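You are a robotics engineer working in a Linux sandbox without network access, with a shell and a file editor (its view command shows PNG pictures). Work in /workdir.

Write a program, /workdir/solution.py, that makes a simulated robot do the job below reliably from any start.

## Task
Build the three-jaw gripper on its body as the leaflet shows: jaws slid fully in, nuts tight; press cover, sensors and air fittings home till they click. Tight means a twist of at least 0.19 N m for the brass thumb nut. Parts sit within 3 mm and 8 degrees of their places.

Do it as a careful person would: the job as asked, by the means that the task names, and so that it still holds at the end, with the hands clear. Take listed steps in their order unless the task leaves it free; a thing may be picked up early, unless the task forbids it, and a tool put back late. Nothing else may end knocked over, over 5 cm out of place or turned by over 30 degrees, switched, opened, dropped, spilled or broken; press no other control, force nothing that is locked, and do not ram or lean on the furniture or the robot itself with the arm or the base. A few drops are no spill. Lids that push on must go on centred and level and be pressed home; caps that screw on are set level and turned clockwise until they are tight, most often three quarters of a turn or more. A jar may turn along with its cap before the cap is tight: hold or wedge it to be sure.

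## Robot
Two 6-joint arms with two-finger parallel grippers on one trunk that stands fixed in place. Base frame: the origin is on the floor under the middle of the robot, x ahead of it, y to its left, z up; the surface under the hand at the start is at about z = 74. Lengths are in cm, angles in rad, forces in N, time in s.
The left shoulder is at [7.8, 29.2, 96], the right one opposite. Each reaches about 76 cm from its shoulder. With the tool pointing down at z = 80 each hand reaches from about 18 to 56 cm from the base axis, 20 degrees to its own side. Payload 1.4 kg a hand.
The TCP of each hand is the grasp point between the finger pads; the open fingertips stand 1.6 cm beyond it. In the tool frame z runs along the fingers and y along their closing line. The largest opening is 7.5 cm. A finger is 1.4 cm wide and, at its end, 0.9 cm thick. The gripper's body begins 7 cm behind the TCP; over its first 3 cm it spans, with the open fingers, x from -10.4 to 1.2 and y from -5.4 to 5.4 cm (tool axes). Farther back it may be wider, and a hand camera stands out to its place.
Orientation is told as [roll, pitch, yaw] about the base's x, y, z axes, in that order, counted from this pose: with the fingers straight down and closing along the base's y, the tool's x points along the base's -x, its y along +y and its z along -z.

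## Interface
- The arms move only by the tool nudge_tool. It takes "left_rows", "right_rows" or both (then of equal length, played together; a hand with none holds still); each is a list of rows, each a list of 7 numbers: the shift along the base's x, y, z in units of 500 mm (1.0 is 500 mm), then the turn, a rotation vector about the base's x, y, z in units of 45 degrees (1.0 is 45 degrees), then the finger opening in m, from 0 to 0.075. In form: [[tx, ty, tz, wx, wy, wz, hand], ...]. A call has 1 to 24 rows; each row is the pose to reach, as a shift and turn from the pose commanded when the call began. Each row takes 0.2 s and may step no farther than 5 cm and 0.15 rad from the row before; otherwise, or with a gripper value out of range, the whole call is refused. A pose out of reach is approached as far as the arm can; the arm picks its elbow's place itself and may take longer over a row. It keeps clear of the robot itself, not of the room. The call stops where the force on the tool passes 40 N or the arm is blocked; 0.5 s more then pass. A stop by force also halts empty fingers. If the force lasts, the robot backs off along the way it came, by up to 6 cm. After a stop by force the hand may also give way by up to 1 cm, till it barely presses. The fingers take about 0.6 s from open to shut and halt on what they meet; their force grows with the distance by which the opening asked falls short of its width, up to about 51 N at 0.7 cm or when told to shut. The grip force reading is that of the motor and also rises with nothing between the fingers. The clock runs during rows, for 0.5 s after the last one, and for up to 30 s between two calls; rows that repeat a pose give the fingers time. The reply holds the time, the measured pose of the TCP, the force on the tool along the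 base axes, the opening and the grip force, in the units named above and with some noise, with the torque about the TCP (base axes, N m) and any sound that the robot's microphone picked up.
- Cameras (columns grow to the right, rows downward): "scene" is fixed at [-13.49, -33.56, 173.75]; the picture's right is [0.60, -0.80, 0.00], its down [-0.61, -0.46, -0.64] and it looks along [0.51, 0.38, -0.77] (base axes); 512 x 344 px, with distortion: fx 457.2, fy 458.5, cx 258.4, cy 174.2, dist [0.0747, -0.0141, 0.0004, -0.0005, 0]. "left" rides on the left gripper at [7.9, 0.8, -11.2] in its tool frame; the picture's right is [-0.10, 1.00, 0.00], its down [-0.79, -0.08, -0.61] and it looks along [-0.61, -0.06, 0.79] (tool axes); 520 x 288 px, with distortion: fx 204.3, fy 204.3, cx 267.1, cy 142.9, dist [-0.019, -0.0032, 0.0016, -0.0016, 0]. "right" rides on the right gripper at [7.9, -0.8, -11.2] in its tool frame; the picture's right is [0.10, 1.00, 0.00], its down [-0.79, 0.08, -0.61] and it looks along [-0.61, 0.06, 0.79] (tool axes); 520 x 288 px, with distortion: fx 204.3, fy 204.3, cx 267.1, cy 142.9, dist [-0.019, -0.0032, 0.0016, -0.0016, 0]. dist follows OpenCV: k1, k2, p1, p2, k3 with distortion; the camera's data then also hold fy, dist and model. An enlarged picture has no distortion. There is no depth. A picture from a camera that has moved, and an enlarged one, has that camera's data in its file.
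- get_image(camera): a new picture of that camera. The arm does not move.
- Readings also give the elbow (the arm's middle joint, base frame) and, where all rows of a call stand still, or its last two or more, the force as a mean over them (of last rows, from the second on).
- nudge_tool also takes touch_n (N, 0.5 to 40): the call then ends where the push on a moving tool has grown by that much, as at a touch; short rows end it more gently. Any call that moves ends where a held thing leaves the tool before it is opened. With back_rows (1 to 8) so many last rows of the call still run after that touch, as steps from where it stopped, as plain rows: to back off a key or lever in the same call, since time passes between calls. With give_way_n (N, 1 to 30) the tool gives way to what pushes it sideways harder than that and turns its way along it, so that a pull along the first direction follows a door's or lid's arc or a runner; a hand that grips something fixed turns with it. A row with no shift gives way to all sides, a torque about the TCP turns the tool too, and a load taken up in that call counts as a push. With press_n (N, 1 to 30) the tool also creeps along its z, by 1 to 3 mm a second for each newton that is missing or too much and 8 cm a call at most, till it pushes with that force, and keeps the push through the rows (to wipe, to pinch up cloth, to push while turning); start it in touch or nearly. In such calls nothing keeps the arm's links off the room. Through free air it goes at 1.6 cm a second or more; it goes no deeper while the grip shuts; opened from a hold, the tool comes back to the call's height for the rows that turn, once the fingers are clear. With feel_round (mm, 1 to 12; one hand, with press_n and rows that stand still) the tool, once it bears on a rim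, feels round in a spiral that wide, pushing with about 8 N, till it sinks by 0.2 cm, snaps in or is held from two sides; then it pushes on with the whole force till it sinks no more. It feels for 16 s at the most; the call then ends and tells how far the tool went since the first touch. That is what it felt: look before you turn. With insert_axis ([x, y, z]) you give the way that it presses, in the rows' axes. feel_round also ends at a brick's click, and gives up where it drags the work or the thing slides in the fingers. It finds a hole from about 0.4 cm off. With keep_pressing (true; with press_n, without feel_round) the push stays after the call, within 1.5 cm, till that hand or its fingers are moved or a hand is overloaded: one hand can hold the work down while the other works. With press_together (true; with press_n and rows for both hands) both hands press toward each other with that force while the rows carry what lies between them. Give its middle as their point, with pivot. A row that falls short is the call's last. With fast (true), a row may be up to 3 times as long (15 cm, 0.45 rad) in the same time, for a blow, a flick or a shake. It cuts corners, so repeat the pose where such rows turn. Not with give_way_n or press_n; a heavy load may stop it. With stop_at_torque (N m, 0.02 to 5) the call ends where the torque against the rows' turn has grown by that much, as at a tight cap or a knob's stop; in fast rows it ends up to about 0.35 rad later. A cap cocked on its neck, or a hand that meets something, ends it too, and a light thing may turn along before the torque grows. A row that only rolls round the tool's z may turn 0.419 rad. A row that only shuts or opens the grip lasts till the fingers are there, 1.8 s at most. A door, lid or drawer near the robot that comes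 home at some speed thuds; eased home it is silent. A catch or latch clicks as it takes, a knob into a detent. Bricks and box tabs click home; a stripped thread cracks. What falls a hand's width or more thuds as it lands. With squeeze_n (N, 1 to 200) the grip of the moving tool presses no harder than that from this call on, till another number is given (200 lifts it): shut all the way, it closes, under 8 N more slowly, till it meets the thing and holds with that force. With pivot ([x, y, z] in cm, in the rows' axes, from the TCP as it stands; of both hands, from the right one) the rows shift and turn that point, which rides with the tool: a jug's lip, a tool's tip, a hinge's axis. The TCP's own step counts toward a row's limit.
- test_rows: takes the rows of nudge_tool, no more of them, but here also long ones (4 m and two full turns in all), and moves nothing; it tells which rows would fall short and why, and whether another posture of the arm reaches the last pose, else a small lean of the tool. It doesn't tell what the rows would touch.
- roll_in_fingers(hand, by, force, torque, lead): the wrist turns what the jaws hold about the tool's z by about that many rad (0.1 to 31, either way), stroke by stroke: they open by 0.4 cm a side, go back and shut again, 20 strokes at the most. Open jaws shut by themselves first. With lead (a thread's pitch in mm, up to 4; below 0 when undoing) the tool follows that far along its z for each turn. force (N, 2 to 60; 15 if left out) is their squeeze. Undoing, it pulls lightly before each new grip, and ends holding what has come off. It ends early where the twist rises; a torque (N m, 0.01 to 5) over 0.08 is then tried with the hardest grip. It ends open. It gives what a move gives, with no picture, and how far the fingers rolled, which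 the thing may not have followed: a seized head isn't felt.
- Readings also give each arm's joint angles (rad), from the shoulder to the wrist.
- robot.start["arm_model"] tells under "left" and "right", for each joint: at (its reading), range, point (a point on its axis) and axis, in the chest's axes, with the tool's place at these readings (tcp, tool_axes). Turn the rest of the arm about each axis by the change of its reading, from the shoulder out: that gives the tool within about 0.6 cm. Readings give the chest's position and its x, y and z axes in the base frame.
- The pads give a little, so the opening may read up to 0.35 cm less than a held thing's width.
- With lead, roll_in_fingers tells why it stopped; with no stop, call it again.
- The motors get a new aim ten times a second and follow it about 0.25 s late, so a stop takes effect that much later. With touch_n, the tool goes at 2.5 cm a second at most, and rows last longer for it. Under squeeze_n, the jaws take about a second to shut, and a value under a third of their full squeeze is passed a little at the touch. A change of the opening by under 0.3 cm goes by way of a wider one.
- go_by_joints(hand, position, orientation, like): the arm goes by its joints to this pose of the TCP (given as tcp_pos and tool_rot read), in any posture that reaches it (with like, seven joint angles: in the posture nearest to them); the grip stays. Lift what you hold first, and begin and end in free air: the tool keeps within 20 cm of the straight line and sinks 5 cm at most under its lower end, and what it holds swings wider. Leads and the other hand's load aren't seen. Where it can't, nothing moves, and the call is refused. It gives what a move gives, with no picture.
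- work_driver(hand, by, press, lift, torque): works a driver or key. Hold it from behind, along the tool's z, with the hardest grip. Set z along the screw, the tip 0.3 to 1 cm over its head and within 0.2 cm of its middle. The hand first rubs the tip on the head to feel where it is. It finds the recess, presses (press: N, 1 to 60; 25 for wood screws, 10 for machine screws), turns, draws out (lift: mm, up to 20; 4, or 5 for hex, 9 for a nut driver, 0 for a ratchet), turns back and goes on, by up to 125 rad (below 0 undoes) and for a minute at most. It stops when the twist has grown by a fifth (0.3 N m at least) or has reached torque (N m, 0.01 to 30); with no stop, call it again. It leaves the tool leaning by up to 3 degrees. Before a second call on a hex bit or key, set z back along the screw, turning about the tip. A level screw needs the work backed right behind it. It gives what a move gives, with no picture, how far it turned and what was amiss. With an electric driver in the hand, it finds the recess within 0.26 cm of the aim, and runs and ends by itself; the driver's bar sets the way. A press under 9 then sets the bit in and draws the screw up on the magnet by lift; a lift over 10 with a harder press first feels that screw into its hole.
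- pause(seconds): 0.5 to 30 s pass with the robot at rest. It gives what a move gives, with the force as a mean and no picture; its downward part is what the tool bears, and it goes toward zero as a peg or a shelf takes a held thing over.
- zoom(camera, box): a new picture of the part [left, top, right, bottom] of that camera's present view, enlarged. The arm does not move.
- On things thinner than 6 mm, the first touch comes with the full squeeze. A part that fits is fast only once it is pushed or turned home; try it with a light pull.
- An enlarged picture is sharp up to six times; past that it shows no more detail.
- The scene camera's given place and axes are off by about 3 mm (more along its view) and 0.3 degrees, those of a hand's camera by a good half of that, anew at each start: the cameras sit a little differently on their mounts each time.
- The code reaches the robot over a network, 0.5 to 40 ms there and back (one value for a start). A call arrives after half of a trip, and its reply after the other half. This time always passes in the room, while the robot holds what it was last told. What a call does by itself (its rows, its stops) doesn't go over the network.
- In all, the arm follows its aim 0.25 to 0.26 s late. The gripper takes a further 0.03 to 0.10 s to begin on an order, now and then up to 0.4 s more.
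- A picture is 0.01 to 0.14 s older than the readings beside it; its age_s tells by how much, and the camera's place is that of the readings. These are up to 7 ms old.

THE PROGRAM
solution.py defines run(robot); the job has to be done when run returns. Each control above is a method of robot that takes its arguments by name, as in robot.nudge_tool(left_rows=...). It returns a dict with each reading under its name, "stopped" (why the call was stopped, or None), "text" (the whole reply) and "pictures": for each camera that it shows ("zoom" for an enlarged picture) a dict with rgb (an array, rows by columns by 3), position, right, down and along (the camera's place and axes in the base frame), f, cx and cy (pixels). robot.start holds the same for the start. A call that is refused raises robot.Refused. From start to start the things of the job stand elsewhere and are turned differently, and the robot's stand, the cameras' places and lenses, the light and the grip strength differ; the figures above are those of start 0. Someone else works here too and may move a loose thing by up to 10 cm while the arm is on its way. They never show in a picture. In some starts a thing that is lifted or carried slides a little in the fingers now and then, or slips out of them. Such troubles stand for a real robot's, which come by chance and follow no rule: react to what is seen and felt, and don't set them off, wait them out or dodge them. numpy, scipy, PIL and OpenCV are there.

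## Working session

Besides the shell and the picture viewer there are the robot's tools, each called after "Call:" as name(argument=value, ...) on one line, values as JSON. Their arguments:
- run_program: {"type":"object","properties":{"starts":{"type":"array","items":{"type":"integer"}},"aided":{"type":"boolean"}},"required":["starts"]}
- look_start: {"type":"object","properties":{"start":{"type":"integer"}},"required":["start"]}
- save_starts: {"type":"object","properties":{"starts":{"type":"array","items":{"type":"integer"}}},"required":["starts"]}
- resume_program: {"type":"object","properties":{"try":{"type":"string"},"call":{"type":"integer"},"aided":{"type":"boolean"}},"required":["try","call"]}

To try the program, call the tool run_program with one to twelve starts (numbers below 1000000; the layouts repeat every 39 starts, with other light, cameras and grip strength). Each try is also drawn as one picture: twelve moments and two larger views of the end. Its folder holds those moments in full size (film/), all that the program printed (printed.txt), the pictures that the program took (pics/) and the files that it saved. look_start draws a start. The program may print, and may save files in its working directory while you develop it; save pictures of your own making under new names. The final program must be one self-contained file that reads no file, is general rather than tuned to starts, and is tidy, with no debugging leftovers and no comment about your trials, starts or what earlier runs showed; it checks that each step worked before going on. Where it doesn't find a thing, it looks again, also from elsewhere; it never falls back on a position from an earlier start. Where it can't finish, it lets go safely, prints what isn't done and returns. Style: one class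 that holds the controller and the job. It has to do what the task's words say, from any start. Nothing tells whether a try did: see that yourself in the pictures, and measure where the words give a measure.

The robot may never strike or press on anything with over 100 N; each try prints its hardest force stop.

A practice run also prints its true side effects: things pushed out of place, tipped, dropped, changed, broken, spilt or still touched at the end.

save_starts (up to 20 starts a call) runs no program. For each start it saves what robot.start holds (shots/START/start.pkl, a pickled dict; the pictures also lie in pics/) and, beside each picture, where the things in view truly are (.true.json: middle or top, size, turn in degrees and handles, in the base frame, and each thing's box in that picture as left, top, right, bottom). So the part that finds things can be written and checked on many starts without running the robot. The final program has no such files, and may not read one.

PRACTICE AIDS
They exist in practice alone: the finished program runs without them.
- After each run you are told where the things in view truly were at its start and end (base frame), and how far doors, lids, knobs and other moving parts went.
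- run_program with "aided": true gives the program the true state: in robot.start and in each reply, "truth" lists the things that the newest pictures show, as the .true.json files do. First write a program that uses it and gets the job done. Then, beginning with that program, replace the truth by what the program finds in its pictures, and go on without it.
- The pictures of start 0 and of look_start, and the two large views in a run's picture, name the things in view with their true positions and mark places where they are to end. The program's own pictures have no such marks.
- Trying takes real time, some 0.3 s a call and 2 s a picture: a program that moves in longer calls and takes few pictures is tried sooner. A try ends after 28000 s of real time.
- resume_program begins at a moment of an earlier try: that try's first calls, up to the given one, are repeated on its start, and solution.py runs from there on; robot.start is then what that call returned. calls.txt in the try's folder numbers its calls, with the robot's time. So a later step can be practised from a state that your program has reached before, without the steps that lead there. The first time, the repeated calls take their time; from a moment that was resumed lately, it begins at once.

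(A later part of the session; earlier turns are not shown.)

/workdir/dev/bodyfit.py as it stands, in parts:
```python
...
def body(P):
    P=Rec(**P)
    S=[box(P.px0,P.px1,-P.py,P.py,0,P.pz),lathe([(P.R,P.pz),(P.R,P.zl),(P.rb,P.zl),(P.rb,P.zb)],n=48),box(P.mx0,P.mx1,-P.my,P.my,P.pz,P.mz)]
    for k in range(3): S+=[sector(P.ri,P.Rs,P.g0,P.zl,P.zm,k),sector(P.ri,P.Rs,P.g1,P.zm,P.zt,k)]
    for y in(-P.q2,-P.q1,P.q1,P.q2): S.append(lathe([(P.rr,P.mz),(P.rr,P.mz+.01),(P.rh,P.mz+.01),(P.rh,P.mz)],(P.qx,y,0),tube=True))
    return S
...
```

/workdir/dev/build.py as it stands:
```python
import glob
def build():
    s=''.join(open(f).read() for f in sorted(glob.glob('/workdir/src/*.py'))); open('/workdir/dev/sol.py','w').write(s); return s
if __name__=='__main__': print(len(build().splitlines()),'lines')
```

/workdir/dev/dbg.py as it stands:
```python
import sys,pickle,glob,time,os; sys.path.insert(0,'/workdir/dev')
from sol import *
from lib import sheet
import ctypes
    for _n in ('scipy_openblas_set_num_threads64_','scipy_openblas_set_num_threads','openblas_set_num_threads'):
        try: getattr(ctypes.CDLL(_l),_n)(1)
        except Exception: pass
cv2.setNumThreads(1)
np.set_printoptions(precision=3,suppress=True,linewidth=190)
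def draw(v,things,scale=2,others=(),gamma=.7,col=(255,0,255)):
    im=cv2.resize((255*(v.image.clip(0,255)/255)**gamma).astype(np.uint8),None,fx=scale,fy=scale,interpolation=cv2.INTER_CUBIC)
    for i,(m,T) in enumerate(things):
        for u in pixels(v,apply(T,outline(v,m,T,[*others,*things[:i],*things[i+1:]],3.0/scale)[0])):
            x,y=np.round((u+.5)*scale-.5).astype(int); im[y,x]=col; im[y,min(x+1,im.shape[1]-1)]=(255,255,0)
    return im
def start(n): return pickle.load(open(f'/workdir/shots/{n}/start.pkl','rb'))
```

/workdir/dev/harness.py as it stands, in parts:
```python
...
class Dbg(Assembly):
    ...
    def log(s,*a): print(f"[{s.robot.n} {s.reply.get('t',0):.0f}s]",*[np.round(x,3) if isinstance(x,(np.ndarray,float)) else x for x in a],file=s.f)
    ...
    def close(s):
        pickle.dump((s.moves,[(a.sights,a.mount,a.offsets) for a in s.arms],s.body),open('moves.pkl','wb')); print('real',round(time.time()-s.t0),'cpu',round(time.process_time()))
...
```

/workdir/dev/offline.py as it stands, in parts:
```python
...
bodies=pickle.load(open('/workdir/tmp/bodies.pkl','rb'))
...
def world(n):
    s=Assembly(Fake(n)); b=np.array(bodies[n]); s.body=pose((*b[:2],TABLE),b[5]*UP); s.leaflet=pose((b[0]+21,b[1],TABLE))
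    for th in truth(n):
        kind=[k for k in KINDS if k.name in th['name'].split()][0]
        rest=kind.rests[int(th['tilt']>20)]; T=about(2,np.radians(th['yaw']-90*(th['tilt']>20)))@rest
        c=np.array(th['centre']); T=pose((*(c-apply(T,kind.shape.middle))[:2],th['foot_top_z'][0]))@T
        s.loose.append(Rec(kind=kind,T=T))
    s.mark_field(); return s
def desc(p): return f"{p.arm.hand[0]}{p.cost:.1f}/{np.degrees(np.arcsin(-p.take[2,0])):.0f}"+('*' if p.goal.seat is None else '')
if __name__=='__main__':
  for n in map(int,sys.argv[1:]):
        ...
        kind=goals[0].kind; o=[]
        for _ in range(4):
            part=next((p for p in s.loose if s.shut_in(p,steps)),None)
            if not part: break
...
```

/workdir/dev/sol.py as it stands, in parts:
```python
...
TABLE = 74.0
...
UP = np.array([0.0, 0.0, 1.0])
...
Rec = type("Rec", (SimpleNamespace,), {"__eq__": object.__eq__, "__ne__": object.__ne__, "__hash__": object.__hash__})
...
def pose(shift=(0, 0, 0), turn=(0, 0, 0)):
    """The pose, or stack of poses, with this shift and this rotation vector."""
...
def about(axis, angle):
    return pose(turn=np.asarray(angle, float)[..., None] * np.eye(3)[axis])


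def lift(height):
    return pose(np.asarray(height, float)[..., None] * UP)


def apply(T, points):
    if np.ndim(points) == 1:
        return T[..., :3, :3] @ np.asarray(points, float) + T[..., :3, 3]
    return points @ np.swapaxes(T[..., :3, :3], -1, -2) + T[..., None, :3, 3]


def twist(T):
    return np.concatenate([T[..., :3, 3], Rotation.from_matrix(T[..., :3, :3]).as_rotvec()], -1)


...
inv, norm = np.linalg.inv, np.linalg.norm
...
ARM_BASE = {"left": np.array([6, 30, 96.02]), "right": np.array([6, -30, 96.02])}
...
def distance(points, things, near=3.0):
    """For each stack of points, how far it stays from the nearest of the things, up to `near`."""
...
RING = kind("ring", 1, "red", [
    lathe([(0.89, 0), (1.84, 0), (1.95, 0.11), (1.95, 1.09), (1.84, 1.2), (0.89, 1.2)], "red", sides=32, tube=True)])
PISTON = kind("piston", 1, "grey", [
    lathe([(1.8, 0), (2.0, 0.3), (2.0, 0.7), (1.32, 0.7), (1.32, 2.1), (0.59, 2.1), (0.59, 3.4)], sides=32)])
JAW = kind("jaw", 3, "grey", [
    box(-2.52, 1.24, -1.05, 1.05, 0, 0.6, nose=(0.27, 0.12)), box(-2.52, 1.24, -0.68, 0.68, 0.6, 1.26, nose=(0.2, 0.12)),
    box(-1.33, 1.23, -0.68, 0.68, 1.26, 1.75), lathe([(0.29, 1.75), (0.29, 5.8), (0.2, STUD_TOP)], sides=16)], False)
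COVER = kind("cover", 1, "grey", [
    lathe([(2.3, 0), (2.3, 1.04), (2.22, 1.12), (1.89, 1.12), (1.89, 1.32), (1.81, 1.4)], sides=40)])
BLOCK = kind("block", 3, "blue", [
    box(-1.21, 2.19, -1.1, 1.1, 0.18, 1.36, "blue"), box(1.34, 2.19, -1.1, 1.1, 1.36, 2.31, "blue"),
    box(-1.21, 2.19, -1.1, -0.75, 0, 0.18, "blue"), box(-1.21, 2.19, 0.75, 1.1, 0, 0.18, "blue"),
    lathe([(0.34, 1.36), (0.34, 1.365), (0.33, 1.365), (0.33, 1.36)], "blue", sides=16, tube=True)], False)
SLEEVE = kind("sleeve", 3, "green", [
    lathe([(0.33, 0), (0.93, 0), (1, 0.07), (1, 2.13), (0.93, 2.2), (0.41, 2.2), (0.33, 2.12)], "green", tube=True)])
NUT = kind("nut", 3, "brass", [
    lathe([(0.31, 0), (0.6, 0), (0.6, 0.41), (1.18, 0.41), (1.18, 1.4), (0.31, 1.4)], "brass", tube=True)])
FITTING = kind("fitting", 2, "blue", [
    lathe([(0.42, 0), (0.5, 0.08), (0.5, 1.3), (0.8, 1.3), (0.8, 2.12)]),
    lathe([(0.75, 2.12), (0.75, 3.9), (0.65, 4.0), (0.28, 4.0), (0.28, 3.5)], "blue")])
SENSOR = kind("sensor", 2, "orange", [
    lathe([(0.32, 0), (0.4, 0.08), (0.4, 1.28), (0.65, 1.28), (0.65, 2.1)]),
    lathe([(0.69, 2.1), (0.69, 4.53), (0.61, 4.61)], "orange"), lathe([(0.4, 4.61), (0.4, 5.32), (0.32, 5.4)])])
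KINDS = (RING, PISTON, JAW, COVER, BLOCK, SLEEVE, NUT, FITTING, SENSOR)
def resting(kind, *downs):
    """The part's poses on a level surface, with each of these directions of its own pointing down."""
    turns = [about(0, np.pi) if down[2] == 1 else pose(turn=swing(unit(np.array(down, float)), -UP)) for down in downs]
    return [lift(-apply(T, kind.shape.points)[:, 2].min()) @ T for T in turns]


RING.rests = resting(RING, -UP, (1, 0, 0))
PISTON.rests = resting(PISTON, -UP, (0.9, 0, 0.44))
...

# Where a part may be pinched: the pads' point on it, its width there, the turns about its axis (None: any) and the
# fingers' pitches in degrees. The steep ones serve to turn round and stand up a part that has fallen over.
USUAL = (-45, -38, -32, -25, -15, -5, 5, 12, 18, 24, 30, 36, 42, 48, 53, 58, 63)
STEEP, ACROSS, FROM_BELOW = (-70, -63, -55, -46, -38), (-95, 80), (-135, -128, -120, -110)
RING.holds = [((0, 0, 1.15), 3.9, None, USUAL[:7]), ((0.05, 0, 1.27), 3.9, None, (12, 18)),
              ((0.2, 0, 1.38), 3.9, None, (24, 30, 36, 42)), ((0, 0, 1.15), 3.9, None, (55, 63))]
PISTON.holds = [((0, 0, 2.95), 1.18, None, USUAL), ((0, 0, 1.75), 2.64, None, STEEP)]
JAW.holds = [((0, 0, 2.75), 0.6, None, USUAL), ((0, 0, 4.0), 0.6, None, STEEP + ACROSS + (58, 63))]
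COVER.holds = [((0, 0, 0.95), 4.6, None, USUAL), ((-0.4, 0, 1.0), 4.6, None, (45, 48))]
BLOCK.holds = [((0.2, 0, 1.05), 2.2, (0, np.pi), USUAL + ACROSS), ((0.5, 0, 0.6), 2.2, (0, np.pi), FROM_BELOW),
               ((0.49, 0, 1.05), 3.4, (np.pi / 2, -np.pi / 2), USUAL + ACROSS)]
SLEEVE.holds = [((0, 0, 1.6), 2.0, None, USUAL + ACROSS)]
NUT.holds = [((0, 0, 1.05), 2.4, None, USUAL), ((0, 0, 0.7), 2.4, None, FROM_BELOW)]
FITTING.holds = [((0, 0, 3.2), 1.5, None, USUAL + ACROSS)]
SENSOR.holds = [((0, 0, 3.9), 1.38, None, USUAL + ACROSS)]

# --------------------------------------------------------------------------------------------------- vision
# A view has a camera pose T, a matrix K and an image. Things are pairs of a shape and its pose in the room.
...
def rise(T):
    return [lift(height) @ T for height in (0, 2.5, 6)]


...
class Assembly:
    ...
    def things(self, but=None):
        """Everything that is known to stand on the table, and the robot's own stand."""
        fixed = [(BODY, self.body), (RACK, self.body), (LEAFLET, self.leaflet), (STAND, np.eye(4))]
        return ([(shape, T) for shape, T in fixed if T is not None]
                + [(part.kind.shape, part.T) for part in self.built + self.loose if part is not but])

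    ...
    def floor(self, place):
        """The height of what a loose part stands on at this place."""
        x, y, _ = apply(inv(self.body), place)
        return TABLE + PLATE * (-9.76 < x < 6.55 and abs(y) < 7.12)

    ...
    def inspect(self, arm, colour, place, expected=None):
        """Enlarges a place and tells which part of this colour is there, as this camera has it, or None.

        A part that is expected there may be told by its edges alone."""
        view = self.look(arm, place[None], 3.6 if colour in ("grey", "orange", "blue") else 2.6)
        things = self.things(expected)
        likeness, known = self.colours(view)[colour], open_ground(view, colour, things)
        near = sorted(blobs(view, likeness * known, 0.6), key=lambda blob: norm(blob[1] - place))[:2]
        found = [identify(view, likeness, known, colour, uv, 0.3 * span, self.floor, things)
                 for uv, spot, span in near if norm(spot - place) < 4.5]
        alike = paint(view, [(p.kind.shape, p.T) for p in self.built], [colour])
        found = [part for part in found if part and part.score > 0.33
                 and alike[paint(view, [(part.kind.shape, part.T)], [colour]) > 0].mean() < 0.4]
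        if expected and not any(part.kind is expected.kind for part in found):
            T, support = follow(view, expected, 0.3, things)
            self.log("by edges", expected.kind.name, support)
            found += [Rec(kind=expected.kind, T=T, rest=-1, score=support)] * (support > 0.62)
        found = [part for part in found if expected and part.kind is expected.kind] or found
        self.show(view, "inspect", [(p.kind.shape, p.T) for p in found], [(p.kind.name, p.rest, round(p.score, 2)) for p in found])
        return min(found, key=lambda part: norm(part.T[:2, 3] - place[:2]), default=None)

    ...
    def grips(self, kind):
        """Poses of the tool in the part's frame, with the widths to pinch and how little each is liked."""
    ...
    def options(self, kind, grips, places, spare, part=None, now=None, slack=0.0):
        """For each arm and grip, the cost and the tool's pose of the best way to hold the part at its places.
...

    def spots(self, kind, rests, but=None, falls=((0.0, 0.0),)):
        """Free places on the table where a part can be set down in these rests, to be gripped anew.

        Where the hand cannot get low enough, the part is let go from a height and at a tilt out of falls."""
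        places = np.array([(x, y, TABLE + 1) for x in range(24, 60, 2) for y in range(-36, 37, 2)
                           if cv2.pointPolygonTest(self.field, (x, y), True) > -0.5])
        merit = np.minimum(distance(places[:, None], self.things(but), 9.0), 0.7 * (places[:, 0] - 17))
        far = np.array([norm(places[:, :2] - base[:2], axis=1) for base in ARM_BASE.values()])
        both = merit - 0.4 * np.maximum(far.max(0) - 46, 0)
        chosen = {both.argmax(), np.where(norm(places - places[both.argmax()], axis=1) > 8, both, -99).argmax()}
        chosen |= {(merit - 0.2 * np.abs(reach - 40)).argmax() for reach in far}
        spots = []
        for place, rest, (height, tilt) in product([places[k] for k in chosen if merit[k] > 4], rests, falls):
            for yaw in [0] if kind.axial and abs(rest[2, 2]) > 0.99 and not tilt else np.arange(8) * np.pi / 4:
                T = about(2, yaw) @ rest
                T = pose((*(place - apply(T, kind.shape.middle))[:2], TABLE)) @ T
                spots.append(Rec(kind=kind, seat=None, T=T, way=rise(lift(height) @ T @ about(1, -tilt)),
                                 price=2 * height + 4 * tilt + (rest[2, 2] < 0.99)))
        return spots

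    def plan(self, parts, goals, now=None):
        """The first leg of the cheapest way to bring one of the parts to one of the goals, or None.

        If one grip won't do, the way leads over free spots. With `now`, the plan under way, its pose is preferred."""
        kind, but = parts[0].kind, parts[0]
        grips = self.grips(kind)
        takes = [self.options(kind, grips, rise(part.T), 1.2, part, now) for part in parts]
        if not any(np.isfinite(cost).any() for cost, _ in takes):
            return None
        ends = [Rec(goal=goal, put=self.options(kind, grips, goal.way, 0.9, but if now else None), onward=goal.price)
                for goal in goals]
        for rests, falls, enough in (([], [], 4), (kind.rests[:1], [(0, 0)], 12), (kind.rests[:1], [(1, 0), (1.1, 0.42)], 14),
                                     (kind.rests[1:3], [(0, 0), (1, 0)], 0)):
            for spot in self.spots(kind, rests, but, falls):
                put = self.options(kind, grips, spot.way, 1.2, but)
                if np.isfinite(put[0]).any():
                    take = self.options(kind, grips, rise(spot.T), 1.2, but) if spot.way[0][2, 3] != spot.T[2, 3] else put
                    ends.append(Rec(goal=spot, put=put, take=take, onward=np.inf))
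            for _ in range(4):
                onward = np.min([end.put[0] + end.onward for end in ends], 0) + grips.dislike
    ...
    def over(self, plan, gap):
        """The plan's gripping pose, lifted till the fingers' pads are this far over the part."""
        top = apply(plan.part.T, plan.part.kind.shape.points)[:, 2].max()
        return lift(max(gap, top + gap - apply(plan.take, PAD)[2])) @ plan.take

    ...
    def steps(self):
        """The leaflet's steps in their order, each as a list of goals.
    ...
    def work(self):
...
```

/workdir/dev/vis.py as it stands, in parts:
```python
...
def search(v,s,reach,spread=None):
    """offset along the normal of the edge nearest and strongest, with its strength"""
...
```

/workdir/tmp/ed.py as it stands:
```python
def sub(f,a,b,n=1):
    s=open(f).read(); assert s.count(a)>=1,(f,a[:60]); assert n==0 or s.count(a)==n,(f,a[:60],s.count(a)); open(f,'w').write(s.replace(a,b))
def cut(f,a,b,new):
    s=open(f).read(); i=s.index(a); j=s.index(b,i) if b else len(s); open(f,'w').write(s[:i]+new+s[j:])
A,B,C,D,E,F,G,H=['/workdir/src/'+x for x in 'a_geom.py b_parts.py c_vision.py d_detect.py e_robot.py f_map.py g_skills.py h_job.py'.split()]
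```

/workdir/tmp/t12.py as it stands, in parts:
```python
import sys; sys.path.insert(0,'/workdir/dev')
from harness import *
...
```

```bash
cd /workdir; cat > dev/monte.py <<'EOF'
from offline import *
K={k.name:k for k in KINDS}
def sample(rng,kind,near,rests):
    while True:
        n=rng.integers(39)
        if n==14: continue
        s=world(n); steps=s.steps(); i=KINDS.index(kind)
        s.built=[Rec(kind=g.kind,T=s.body@g.seat,goal=g) for gs in steps[:i] for g in gs]
        s.loose=[p for p in s.loose if KINDS.index(p.kind)>i]
        for _ in range(300):
            xy=s.body[:2,3]+rng.uniform(-14,14,2) if near else rng.uniform((22,-45),(62,45))
            if cv2.pointPolygonTest(s.field,tuple(map(float,xy)),True)<-3: continue
            if min(norm(xy-b[:2]) for b in ARM_BASE.values())>58: continue
            r=rng.choice(rests); T=about(2,rng.uniform(0,6.28))@kind.rests[r]
            T=pose((*(xy-apply(T,kind.shape.middle)[:2]),s.floor(np.r_[xy,74])))@T
            if distance(apply(lift(.05)@T,kind.shape.points)[None],s.things())[0]>0.0: return s,steps[i],Rec(kind=kind,T=T,rest=r),n
def solve(s,goals,part):
    s.loose.append(part); o=[]
    for _ in range(5):
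        p=s.plan([part],goals)
        if p is None: return False,o
        o.append(desc(p))
        if p.goal.seat is not None: return True,o
        part.T=p.goal.T
    return False,o
if __name__=='__main__':
    N=int(sys.argv[1])
    for name in sys.argv[2:]:
        kind=K[name.rstrip('^')]; rests=[0] if name.endswith('^') else range(1,len(kind.rests))
        for near in (0,1):
            rng=np.random.default_rng(near); res=[]; t0=time.process_time(); bad=[]
            for k in range(N):
                s,goals,part,n=sample(rng,kind,near,rests); T=part.T
                ok,o=solve(s,goals,part); res.append(len(o) if ok else 0)
                if not ok:
                    g=s.grips(kind); can=np.isfinite(s.options(kind,g,rise(T),1.2,part)[0]).any()
                    m=apply(T,kind.shape.middle)
                    bad.append(f"{k}:r{part.rest}{'g' if can else ''}{len(o) or ''}@{m[0]:.0f},{m[1]:.0f} d{distance(apply(T,kind.shape.points)[None],[t for t in s.things(part)] if m[2]<75.4 and s.floor(m)==74 else s.things(part)[1:])[0]:.1f}")
            print(name,'near' if near else 'far','legs',np.bincount(res,minlength=5),f'{(time.process_time()-t0)/N:.1f}s',' | '.join(bad[:8]),flush=True)
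EOF
cd tmp; python3 - <<'EOF'
from ed import *
sub(F,'part.score > 0.33\n','part.score > (0.33 if colour == "grey" else 0.27)\n')
cut(B,"# Where a part may be pinched",None,'''# Where a part may be pinched: the pads' point on it, its width there, the turns about its axis (None: any) and the
# fingers' pitches in degrees. The steep ones serve to turn round and stand up a part that has fallen over.
USUAL = (-45, -38, -32, -25, -15, -5, 5, 12, 18, 24, 30, 36, 42, 48, 53, 58, 63)
STEEP = (-144, -132, -120, -108, -95, -82, -70, -62, -54, 72, 84, 96, 108, 120, 132, 144)
FROM_BELOW = (-170, -155, 160, 175)
RING.holds = [((0, 0, 1.15), 3.9, None, USUAL[:7]), ((0.05, 0, 1.27), 3.9, None, (12, 18)),
              ((0.2, 0, 1.38), 3.9, None, (24, 30, 36, 42)), ((0, 0, 1.15), 3.9, None, (55, 63))]
PISTON.holds = [((0, 0, 2.95), 1.18, None, USUAL + STEEP[6:11]), ((0, 0, 1.75), 2.64, None, STEEP + USUAL[:2])]
JAW.holds = [((0, 0, 2.75), 0.6, None, USUAL), ((0, 0, 4.0), 0.6, None, STEEP + USUAL[:2] + USUAL[-2:])]
COVER.holds = [((0, 0, 0.95), 4.6, None, USUAL), ((-0.4, 0, 1.0), 4.6, None, (45, 48))]
BLOCK.holds = [((0.2, 0, 1.05), 2.2, (0, np.pi), USUAL), ((0.5, 0, 0.7), 2.2, (0, np.pi), STEEP + FROM_BELOW),
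               ((0.49, 0, 1.05), 3.4, (np.pi / 2, -np.pi / 2), USUAL + STEEP)]
SLEEVE.holds = [((0, 0, 1.6), 2.0, None, USUAL), ((0, 0, 1.1), 2.0, None, STEEP)]
NUT.holds = [((0, 0, 1.05), 2.4, None, USUAL), ((0, 0, 0.75), 2.4, None, STEEP + FROM_BELOW)]
FITTING.holds = [((0, 0, 3.2), 1.5, None, USUAL + STEEP)]
SENSOR.holds = [((0, 0, 3.9), 1.38, None, USUAL + STEEP), ((0, 0, 2.7), 1.38, None, STEEP[1::2] + (48, -45))]
''')
EOF
cd ..; python3 dev/build.py; cd dev; (timeout 570 python3 monte.py 25 sensor fitting sleeve piston > ../tmp/mc1.txt 2>&1 &) ; timeout 570 python3 monte.py 25 nut block jaw > ../tmp/mc2.txt 2>&1; sleep 5; cat ../tmp/mc1.txt ../tmp/mc2.txt
```

```text
1942 lines
sensor far legs [ 0 13 12  0  0] 1.5s 
sensor near legs [ 6 10  9  0  0] 1.1s 3:r1@62,16 d3.0 | 5:r1@43,-2 d0.0 | 11:r1@43,11 d3.0 | 18:r1@45,-8 d3.0 | 20:r1@55,-14 d0.7 | 21:r1@48,-6 d3.0
fitting far legs [ 0  2 19  4  0] 2.2s 
fitting near legs [ 6  4 13  2  0] 1.6s 3:r1@62,16 d3.0 | 8:r1@45,9 d0.2 | 12:r1@43,11 d3.0 | 19:r1@45,-8 d3.0 | 21:r1@55,-14 d0.6 | 22:r1@48,-6 d3.0
sleeve far legs [ 1 19  5  0  0] 0.6s 24:r1@52,1 d0.2
sleeve near legs [ 7 11  7  0  0] 0.8s 8:r1@53,5 d1.8 | 9:r1@61,-15 d1.2 | 13:r1@49,19 d0.2 | 15:r1@52,-13 d0.7 | 17:r1@48,-8 d0.5 | 19:r1@50,-3 d0.4 | 21:r1@50,7 d2.6
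piston far legs [25  0  0  0  0] 2.1s 0:r1g@59,10 d3.0 | 1:r1g@44,39 d3.0 | 2:r1@56,-42 d0.6 | 3:r1@29,33 d0.6 | 4:r1g@27,15 d1.6 | 5:r1g@47,-10 d0.9 | 6:r1g@49,14 d0.4 | 7:r1g@38,-33 d3.0
nut far legs [ 6 17  2  0  0] 0.9s 0:r2g@59,10 d3.0 | 1:r2g@59,28 d3.0 | 5:r2g@61,17 d3.0 | 12:r2g@52,-0 d0.8 | 19:r2g@56,-39 d2.1 | 22:r2g@54,5 d3.0
nut near legs [13  9  3  0  0] 1.3s 0:r2g@47,6 d0.9 | 1:r2g@36,2 d2.3 | 6:r2g@44,-2 d3.0 | 7:r3@42,-17 d2.5 | 8:r2g@41,12 d3.0 | 13:r2g@48,8 d3.0 | 14:r2g@56,7 d3.0 | 17:r1@53,-22 d0.0
block far legs [17  1  6  1  0] 1.4s 0:r4g@59,10 d3.0 | 1:r3@59,28 d3.0 | 2:r5g@23,21 d3.0 | 5:r4g@61,17 d3.0 | 6:r3g@43,-17 d3.0 | 7:r4g@59,-13 d2.1 | 10:r5g@24,-9 d3.0 | 11:r4@60,-12 d0.1
block near legs [14  2  5  4  0] 1.2s 0:r3g@47,6 d1.0 | 1:r3g@36,2 d1.2 | 5:r4g@54,5 d1.8 | 8:r5g@49,21 d2.6 | 9:r5g@38,-24 d0.9 | 10:r3@59,-11 d0.6 | 11:r5g@53,7 d3.0 | 12:r3@52,-13 d0.0
jaw far legs [ 9  2 14  0  0] 2.8s 1:r3g@59,28 d3.0 | 2:r4g@23,21 d1.9 | 3:r4g@44,-18 d2.9 | 6:r3@24,-15 d2.8 | 7:r1@45,-18 d0.1 | 9:r4g@41,-24 d2.0 | 11:r3@25,31 d3.0 | 13:r4g@31,-34 d3.0
jaw near legs [11  5  8  1  0] 2.6s 0:r4g@50,-17 d0.2 | 2:r3g@38,-4 d3.0 | 10:r4@40,-22 d0.7 | 12:r4@29,2 d0.4 | 13:r4@52,8 d0.3 | 14:r4@53,2 d1.8 | 17:r4@33,-22 d1.4 | 18:r4g@35,23 d3.0
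```

```bash
cd /workdir; for f in runs/0[23]*/log.txt; do grep -H -B3 -e 'held thing left' -e 'slipped' $f | grep -v inspect | cut -c6-150; done | head -60; echo; ls -d runs/0[23]*_start* | wc -l; grep -l 'STEP DONE ring' runs/0[23]*/log.txt | wc -l; grep -c gripped runs/0[23]*/log.txt | awk -F: '{s+=$2} END {print s}'
```

```text
028_start12/log.txt-[124 710s] v/205_stack 0.454 [ 0.089 -0.026  0.003 -0.001  0.001 -0.012]
028_start12/log.txt-[124 710s] v/206_nut 0.734 [-0.045  0.002 -0.019 -0.014  0.029 -0.002]
028_start12/log.txt-[125 712s] grip 2.41 7.4 [-0.008  0.015 -0.029]
028_start12/log.txt:[128 717s] STOP stopped in row 5 (right hand): the held thing left the tool; the commanded pose is now the measured one 

028_start12/log.txt-[139 736s] v/207_body 0.792 [-0.084  0.179  0.06   0.012  0.005  0.005]
028_start12/log.txt-[139 736s] v/208_stack 0.348 [ 0.94  -0.021 -0.002  0.001 -0.    -0.006]
028_start12/log.txt-[139 736s] v/209_nut 0.779 [ 0.11  -0.063  0.043 -0.013  0.034 -0.001]
028_start12/log.txt:[140 740s] STOP stopped in row 2 (right hand): the held thing left the tool; the commanded pose is now the measured one 
028_start12/log.txt-[140 740s] SOUND ['stops so far: 1, the hardest at 56 N'] ['stopped', 'text', 't', 'stops so far', 'stopped in row 2 (right h
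028_start12/log.txt-[140 740s] grip 0.0 0.1 [ 1.298 -0.597 -0.493]
028_start12/log.txt:[141 741s] STOP stopped in row 1 (right hand): the held thing left the tool; the commanded pose is now the measured one 

028_start12/log.txt-[154 764s] v/212_nut 0.111 [-0.002  0.011  0.154  0.     0.002 -0.004]
028_start12/log.txt-[155 767s] SOUND ['stops so far: 1, the hardest at 56 N'] ['stopped', 'text', 't', 'stops so far', 'pictures']
028_start12/log.txt-[155 767s] grip 2.44 6.1 [ 0.09   0.118 -0.029]
028_start12/log.txt:[156 770s] STOP stopped in row 11 (right hand): the held thing left the tool; the commanded pose is now the measured one 

028_start12/log.txt-[164 788s] v/215_nut 0.172 [ 0.047 -0.025  0.325  0.002  0.009 -0.004]
028_start12/log.txt-[165 790s] SOUND ['stops so far: 1, the hardest at 56 N'] ['stopped', 'text', 't', 'stops so far', 'pictures']
028_start12/log.txt-[165 790s] grip 2.41 12.2 [ 0.166  0.054 -0.443]
028_start12/log.txt:[166 794s] STOP stopped in row 11 (right hand): the held thing left the tool; the commanded pose is now the measured one 
028_start12/log.txt-[166 794s] SOUND ['stops so far: 1, the hardest at 56 N'] ['stopped', 'text', 't', 'stops so far', 'stopped in row 11 (right 
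028_start12/log.txt:[167 794s] STOP stopped in row 1 (right hand): the held thing left the tool; the commanded pose is now the measured one 

028_start12/log.txt-[174 811s] v/218_nut 0.13 [ 0.    -0.018  0.317 -0.001 -0.003 -0.003]
028_start12/log.txt-[175 814s] SOUND ['stops so far: 1, the hardest at 56 N'] ['stopped', 'text', 't', 'stops so far', 'pictures']
028_start12/log.txt-[175 814s] grip 2.41 12.8 [-0.167  0.437 -0.458]
028_start12/log.txt:[176 817s] STOP stopped in row 11 (right hand): the held thing left the tool; the commanded pose is now the measured one 

028_start12/log.txt-[184 835s] v/221_nut 0.705 [ 0.159 -0.153  0.281 -0.015  0.055 -0.008]
028_start12/log.txt-[185 838s] SOUND ['stops so far: 1, the hardest at 56 N'] ['stopped', 'text', 't', 'stops so far', 'pictures']
028_start12/log.txt-[185 838s] grip 2.31 12.7 [ 0.374 -0.253 -0.62 ]
028_start12/log.txt:[186 839s] STOP stopped in row 8 (right hand): the held thing left the tool; the commanded pose is now the measured one 
030_start12/log.txt-[177 259s] reach [ 0.071 -0.041 -0.14 ]
030_start12/log.txt-[178 259s] v/098_between 0.844 [ 0.03  -0.022  0.072] [-0.003 -0.001  0.002]
030_start12/log.txt-[179 261s] gripped jaw left 0.47 0.6 pitch 11.179
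030_start12/log.txt:[180 262s] TROUBLE the jaw has slipped out of the fingers
030_start12/log.txt:[181 263s] TROUBLE in recovery the left arm was stopped: stopped in row 1 (left hand): the held thing left the tool; the comm
036_start75/log.txt-[845 1287s] reach [-0.03  -0.028  0.086]
036_start75/log.txt-[846 1287s] v/296_between 0.595 [0.061 0.017 0.107] [-0.001 -0.001  0.006]
036_start75/log.txt-[847 1288s] gripped jaw left 0.42 0.6 pitch 58.88
036_start75/log.txt:[848 1289s] TROUBLE the jaw has slipped out of the fingers
036_start75/log.txt:[849 1290s] TROUBLE in recovery the left arm was stopped: stopped in row 1 (left hand): the held thing left the tool; the com

036_start75/log.txt-[870 1311s] reach [-0.037 -0.036 -0.14 ]
036_start75/log.txt-[871 1311s] v/307_between 0.577 [ 0.011 -0.018 -0.071] [ 0.001 -0.001  0.021]
036_start75/log.txt-[872 1313s] gripped jaw left 0.45 0.6 pitch 58.889
036_start75/log.txt:[873 1314s] TROUBLE the jaw has slipped out of the fingers
036_start75/log.txt:[874 1315s] TROUBLE in recovery the left arm was stopped: stopped in row 1 (left hand): the held thing left the tool; the com
036_start77/log.txt-[120 132s] gripped piston left 1.06 1.18 pitch 18.818
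036_start77/log.txt-[122 133s] v/074_held 0.558 0.571 [ 0.118 -0.025 -0.14   0.     0.     0.001] [-0.105 -0.025  1.225]
036_start77/log.txt-[122 133s] bring 0.604 [44.051 -5.061 77.55 ]
036_start77/log.txt:[123 137s] TROUBLE the left arm was stopped: stopped in row 13 (left hand): the held thing left the tool; the commanded pose 

46
23
869
```

```bash
cd /workdir/tmp; cat > p43.py <<'EOF'
from ed import *
sub(B,'''RING.rests = resting(''','''def releases(kind, rest, height, share):
    """Poses from which a part falls into a rest: this high, and tilted this share of the way to toppling."""
    bulk = kind.shape.hull[:, 3:6].prod(1)
    weight, points = apply(rest, bulk @ kind.shape.hull[:, :3] / bulk.sum()), apply(rest, kind.shape.points)
    feet = (points - weight)[points[:, 2] < 0.12]
    tilts = share * np.arctan2(np.minimum(feet.max(0), -feet.min(0))[1::-1], weight[2])
    turns = [about(axis, sign * tilts[axis]) for axis, sign in ((1, -1), (1, 1), (0, -1), (0, 1)) if tilts[axis] > 0.12]
    turns = turns[:4 if not kind.axial else 1 if abs(rest[2, 2]) > 0.99 else 2] if share else [np.eye(4)]
    poses = [pose(weight) @ turn @ pose(-weight) @ rest for turn in turns]
    return [lift(height - apply(T, kind.shape.points)[:, 2].min()) @ T for T in poses]


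RING.rests = resting(''')
cut(F,'    def spots(self','    def plan(self','''    def spots(self, kind, rests, but=None, falls=((0.0, 0.0),)):
        """Free places on the table where a part can be set down in these rests, to be gripped anew.

        Where the hand cannot get low enough, the part is let go from a height and at a tilt out of falls."""
        places = np.array([(x, y, TABLE + 1) for x in range(24, 60, 2) for y in range(-36, 37, 2)
                           if cv2.pointPolygonTest(self.field, (x, y), True) > -0.5])
        merit = np.minimum(distance(places[:, None], self.things(but), 9.0), 0.7 * (places[:, 0] - 17))
        far = np.array([norm(places[:, :2] - base[:2], axis=1) for base in ARM_BASE.values()])
        both = merit - 0.4 * np.maximum(far.max(0) - 46, 0)
        chosen = {both.argmax(), np.where(norm(places - places[both.argmax()], axis=1) > 8, both, -99).argmax()}
        chosen |= {(merit - 0.2 * np.abs(reach - 40)).argmax() for reach in far}
        spots = []
        for place, rest, (height, share) in product([places[k] for k in chosen if merit[k] > 4], rests, falls):
            for yaw in [0] if kind.axial and abs(rest[2, 2]) > 0.99 and not share else np.arange(8) * np.pi / 4:
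                T = pose((*(place - apply(about(2, yaw) @ rest, kind.shape.middle))[:2], TABLE), yaw * UP)
                spots += [Rec(kind=kind, seat=None, T=T @ rest, way=rise(T @ release),
                              price=2 * height + 4 * share + (rest[2, 2] < 0.99))
                          for release in releases(kind, rest, height, share)]
        return spots

''')
cut(F,'        for rests, falls, enough in (','            for _ in range(4):\n                onward','''        upright, fallen, regrips = kind.rests[:1], kind.rests[1:], {}
        for rests, falls, enough in (([], [], 4), (upright, [(0, 0)], 12), (upright, [(1, 0), (1, 0.35), (0.8, 0.7)], 15),
                                     (fallen, [(0, 0), (1, 0)], 25), (fallen, [(1, 0.55)], 0)):
            for spot in self.spots(kind, rests, but, falls):
                put, key = self.options(kind, grips, spot.way, 1.2, but), spot.T.tobytes()
                if np.isfinite(put[0]).any():
                    regrips[key] = regrips.get(key) or self.options(kind, grips, rise(spot.T), 1.2, but)
                    ends.append(Rec(goal=spot, put=put, take=regrips[key], onward=np.inf))
''')
EOF
python3 p43.py; cd ..; python3 dev/build.py; cd dev; python3 - <<'EOF'
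from offline import *
for k in KINDS:
    print(k.name,[[round(np.degrees(norm(twist(T@inv(r))[3:]))) for T in releases(k,r,1,1.0)] for r in k.rests])
EOF
(timeout 500 python3 monte.py 12 piston nut > ../tmp/mc1.txt 2>&1 &) ; timeout 500 python3 monte.py 12 block jaw > ../tmp/mc2.txt 2>&1; sleep 5; cat ../tmp/mc1.txt ../tmp/mc2.txt
```

```text
1955 lines
ring [[73], [17, 17]]
piston [[57], [39, 39]]
jaw [[57, 57, 44, 44], [60, 60, 52, 52], [60, 60, 52, 52], [21, 21, 32, 32], [22, 22, 16, 16]]
cover [[75], [12, 12]]
block [[59, 59, 50, 50], [31, 31, 36, 36], [13, 13, 30, 30], [54, 54, 40, 40], [54, 54, 40, 40], [45, 45, 45, 45]]
sleeve [[42], [48, 48]]
nut [[36], [20, 20], [64], [8, 8]]
fitting [[13], [50, 50]]
sensor [[8], [66, 66]]
piston far legs [3 0 6 3 0] 2.6s 2:r1@56,-42 d0.6 | 3:r1@29,33 d0.6 | 8:r1@59,-13 d0.7
piston near legs [2 0 6 4 0] 3.6s 3:r1@61,-15 d0.5 | 8:r1@42,3 d3.0
nut far legs [0 7 5 0 0] 2.6s 
nut near legs [1 5 5 1 0] 4.4s 7:r3@42,-17 d2.5
block far legs [2 0 7 3 0] 2.8s 1:r3@59,28 d3.0 | 11:r4@60,-12 d0.1
block near legs [1 0 7 4 0] 4.4s 10:r3@59,-11 d0.6
jaw far legs [3 1 7 1 0] 4.7s 6:r3@24,-15 d2.8 | 7:r1@45,-18 d0.1 | 11:r3@25,31 d3.0
jaw near legs [1 1 8 2 0] 6.2s 10:r4@40,-22 d0.7
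```

```bash
cd /workdir/tmp; python3 - <<'EOF'
from ed import *
sub(F,'''        takes = [self.options(kind, grips, rise(part.T), 1.2, part, now) for part in parts]
''','''        slack = 0.15 if now else 0.0
        takes = [self.options(kind, grips, rise(part.T), 1.2, part, now, slack) for part in parts]
''')
sub(F,'''put=self.options(kind, grips, goal.way, 0.9, but if now else None), onward=goal.price)
                for goal in goals]''','''put=self.options(kind, grips, goal.way, 0.9, but if now else None, None, slack),
                    onward=goal.price) for goal in goals]''')
EOF
cd ..; python3 dev/build.py; cd dev; (timeout 550 python3 offline.py $(seq 0 19) > ../tmp/o1.txt 2>&1 &); timeout 550 python3 offline.py $(seq 20 38) > ../tmp/o2.txt 2>&1; sleep 20; cat ../tmp/o1.txt ../tmp/o2.txt | python3 -c "
import sys,re
for l in sys.stdin:
    w=l.split(); out=w[:4]; k=''
    for x in w[4:]:
        if re.fullmatch('[A-Z]{3}',x): k=x
        m=re.search(r'[lr]([\d.]+)/',x)
        if 'NONE' in x or 'ROOM' in x or '*' in x or (m and float(m[1])>3.5) or re.match(r'\d+\.',x): out.append(k+':'+x)
    print(' '.join(out))
"
```

```text
1956 lines
0: body 49,5 n=16 RIN:ROOM-nutl1.7/30* BLO:l5.0/24*
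1: body 45,9 n=16
2: body 49,10 n=16 JAW:l4.6/36*
3: body 49,15 n=16
4: body 38,10 n=16
5: body 49,0 n=16 PIS:l4.4/36 JAW:l4.5/30* COV:r3.7/45 BLO:l4.3/12*
6: body 49,5 n=16 BLO:l4.2/12*
7: body 39,11 n=16 SEN:r5.7/45
8: body 44,-5 n=16 BLO:l4.4/-5*
9: body 44,11 n=16
10: body 54,-5 n=16 COV:l3.6/48 BLO:l6.2/48*
11: body 45,5 n=16
12: body 44,1 n=16 JAW:l4.4/30* BLO:l4.1/12*
13: body 55,0 n=16 JAW:l5.4/42* BLO:l4.8/30*
14: body 49,-1 n=16 PIS:l5.9/42* COV:r3.6/45 BLO:l4.4/24* NUT:NONE[ NUT:78. NUT:74.]
15: body 44,10 n=16
16: body 35,-1 n=16 RIN:l5.0/30 JAW:l4.8/-5 BLO:NONE[56. BLO:15. BLO:74.] BLO:NONE[26. BLO:1. BLO:74.] SLE:NONE[ SLE:55. SLE:74.] SLE:NONE[ SLE:58. SLE:74.] NUT:NONE[ NUT:47. NUT:74.]
17: body 39,-1 n=16
18: body 49,-4 n=16 BLO:l4.3/24*
19: body 46,10 n=16 BLO:l4.2/12*
20: body 49,10 n=16
21: body 39,-12 n=16 NUT:NONE[ NUT:34. NUT:74.]
22: body 40,5 n=16
23: body 44,4 n=16
24: body 40,-5 n=16 BLO:l4.3/5*
25: body 49,-5 n=16 JAW:l4.3/24* BLO:l4.4/30*
26: body 55,-9 n=16 BLO:l4.2/12* BLO:l5.9/48*
27: body 39,-5 n=16 PIS:l5.7/53* BLO:l4.3/18*
28: body 45,10 n=16 BLO:l4.6/30* NUT:r4.8/30
29: body 39,-5 n=16 BLO:l4.9/-15*
30: body 40,-10 n=16 BLO:l4.2/5*
31: body 44,4 n=16 BLO:l4.7/24*
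32: body 44,-0 n=16 RIN:ROOM-sensorr1.0/30*
33: body 44,-0 n=16 COV:l3.6/48 BLO:l4.7/30*
34: body 44,-10 n=16
35: body 39,5 n=16 SEN:r4.1/36
36: body 54,-10 n=16
37: body 44,11 n=16
38: body 44,-5 n=16 BLO:l4.3/12*
```

```bash
cd /workdir/dev; cat > ../tmp/t13.py <<'EOF'
import sys; sys.path.insert(0,'/workdir/dev')
from case import *
for n in (16,21,14):
    s=world(n); steps=s.steps(); print(n,'body',twist(s.body).round(2),bodies[n])
    print([(p.kind.name,p.T[:2,3].round(0).tolist()) for p in s.loose])
    for i in (4,5,6):
        kind=KINDS[i]; g=s.grips(kind); loose=s.loose
        s.built=[Rec(kind=x.kind,T=s.body@x.seat,goal=x) for gs in steps[:i] for x in gs]
        s.loose=[p for p in loose if KINDS.index(p.kind)>=i]
        print(kind.name,'goals',[s.options(kind,g,x.way,0.9)[0].min(1).round(1).tolist() for x in steps[i]],'parts',[s.options(kind,g,rise(p.T),1.2,p)[0].min(1).round(1).tolist() for p in s.loose if p.kind is kind])
        s.loose=loose
EOF
python3 ../tmp/t13.py; ls ../shots/16/pics; python3 - <<'EOF'
import cv2,numpy as np
ims=[cv2.resize(cv2.imread(f'/workdir/shots/{n}/pics/000_scene.png'),None,fx=1.25,fy=1.25,interpolation=cv2.INTER_CUBIC) for n in (16,21,14)]
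cv2.imwrite('/workdir/tmp/m.png',np.hstack(ims))
EOF
```

```text
16 body [35.18 -0.6  74.    0.    0.    0.44] [35.178 -0.599 74.    -0.     0.     0.441]
[('ring', [24.0, -6.0]), ('piston', [21.0, -20.0]), ('jaw', [19.0, 34.0]), ('block', [42.0, 14.0]), ('sleeve', [55.0, -28.0]), ('jaw', [31.0, 17.0]), ('block', [56.0, 15.0]), ('sleeve', [36.0, -41.0]), ('jaw', [25.0, 30.0]), ('block', [26.0, 1.0]), ('sleeve', [58.0, -20.0]), ('cover', [32.0, 11.0]), ('nut', [31.0, -21.0]), ('nut', [38.0, -28.0]), ('nut', [47.0, -15.0]), ('sensor', [53.0, 9.0])]
block goals [[0.6, 0.6], [0.5, 0.5], [0.6, 0.5]] parts [[0.3, 0.4], [inf, inf], [inf, inf]]
sleeve goals [[0.3, 0.3], [0.3, 0.3], [0.3, 0.3]] parts [[inf, inf], [inf, 0.3], [inf, inf]]
nut goals [[0.3, 0.3], [0.3, 0.3], [0.3, 0.3]] parts [[0.3, 0.3], [0.6, 0.3], [inf, inf]]
21 body [ 39.19 -12.48  74.     0.     0.     0.  ] [ 39.186 -12.481  74.001  -0.      0.      0.003]
[('ring', [22.0, -12.0]), ('piston', [40.0, 7.0]), ('jaw', [43.0, 16.0]), ('block', [37.0, 12.0]), ('sleeve', [47.0, 1.0]), ('jaw', [50.0, 9.0]), ('block', [23.0, 4.0]), ('sleeve', [22.0, -4.0]), ('jaw', [33.0, -1.0]), ('block', [29.0, 9.0]), ('sleeve', [31.0, -28.0]), ('cover', [49.0, -8.0]), ('nut', [56.0, -34.0]), ('nut', [23.0, -20.0]), ('nut', [34.0, -19.0]), ('sensor', [50.0, -52.0])]
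block goals [[1.3, 0.5], [0.7, 0.5], [2.1, 0.5]] parts [[0.3, 0.3], [0.5, 0.6], [0.3, 0.3]]
sleeve goals [[0.3, 0.3], [0.3, 0.3], [0.3, 0.3]] parts [[0.3, 0.3], [0.4, 0.5], [0.4, 0.3]]
nut goals [[0.3, 0.3], [0.3, 0.3], [0.3, 0.3]] parts [[inf, 0.3], [0.3, 0.5], [inf, inf]]
14 body [49.21 -0.63 74.    0.    0.   -0.01] [49.209 -0.631 74.    -0.    -0.    -0.005]
[('ring', [42.0, 11.0]), ('piston', [66.0, 3.0]), ('jaw', [39.0, 18.0]), ('block', [60.0, 32.0]), ('sleeve', [33.0, -17.0]), ('jaw', [42.0, 48.0]), ('block', [49.0, 40.0]), ('sleeve', [50.0, -14.0]), ('jaw', [65.0, 12.0]), ('block', [53.0, 12.0]), ('sleeve', [34.0, 10.0]), ('cover', [65.0, -16.0]), ('nut', [35.0, -23.0]), ('nut', [78.0, -19.0]), ('nut', [62.0, -33.0]), ('sensor', [55.0, -40.0])]
block goals [[1.0, 0.9], [0.7, inf], [inf, 0.6]] parts [[0.3, inf], [0.3, inf], [0.3, inf]]
sleeve goals [[0.3, 0.3], [0.3, 0.4], [0.4, 0.3]] parts [[0.3, 0.3], [0.4, 0.3], [0.3, 0.3]]
nut goals [[0.3, 0.3], [0.3, 0.3], [0.3, 0.3]] parts [[0.4, 0.3], [inf, inf], [inf, 0.4]]
000_left.json
000_left.png
000_left.true.json
000_right.json
000_right.png
000_right.true.json
000_scene.json
000_scene.png
000_scene.true.json
```

View /workdir/tmp/m.png

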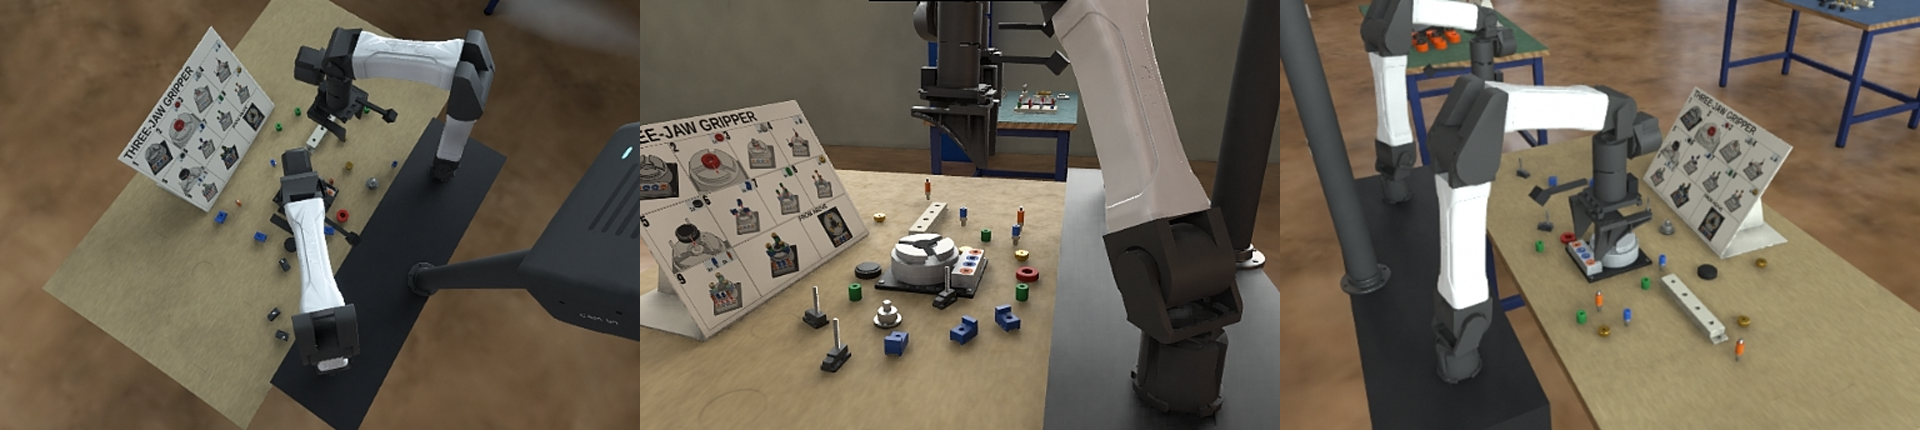

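```bash
cd /workdir; cat > dev/quick.py <<'EOF'
import sys; sys.path.insert(0,'/workdir/dev')
from harness import *
class Abort(BaseException): pass
class Quick(Dbg):
    count=0
    def tighten(s,nut):
        if nut.goal.slot==0: return super().tighten(nut)
        nut.tight=True; return [a for a in s.arms if not a.parked][0]
    def recover(s,t):
        s.count+=1
        if s.count>12: raise Abort()
        super().recover(t)
def run(robot):
    s=Quick(robot)
    try: s.work()
    except Abort: s.log('ABORT')
    except Exception: s.log('TROUBLE CRASH',traceback.format_exc())
    s.close()
EOF
cp dev/quick.py solution.py; cp -r src tmp/src_038; df -h /workdir | tail -1; du -sh runs
```

```text
/dev/vda        252G  5.8G   76G   8% /
4.2G	runs
```

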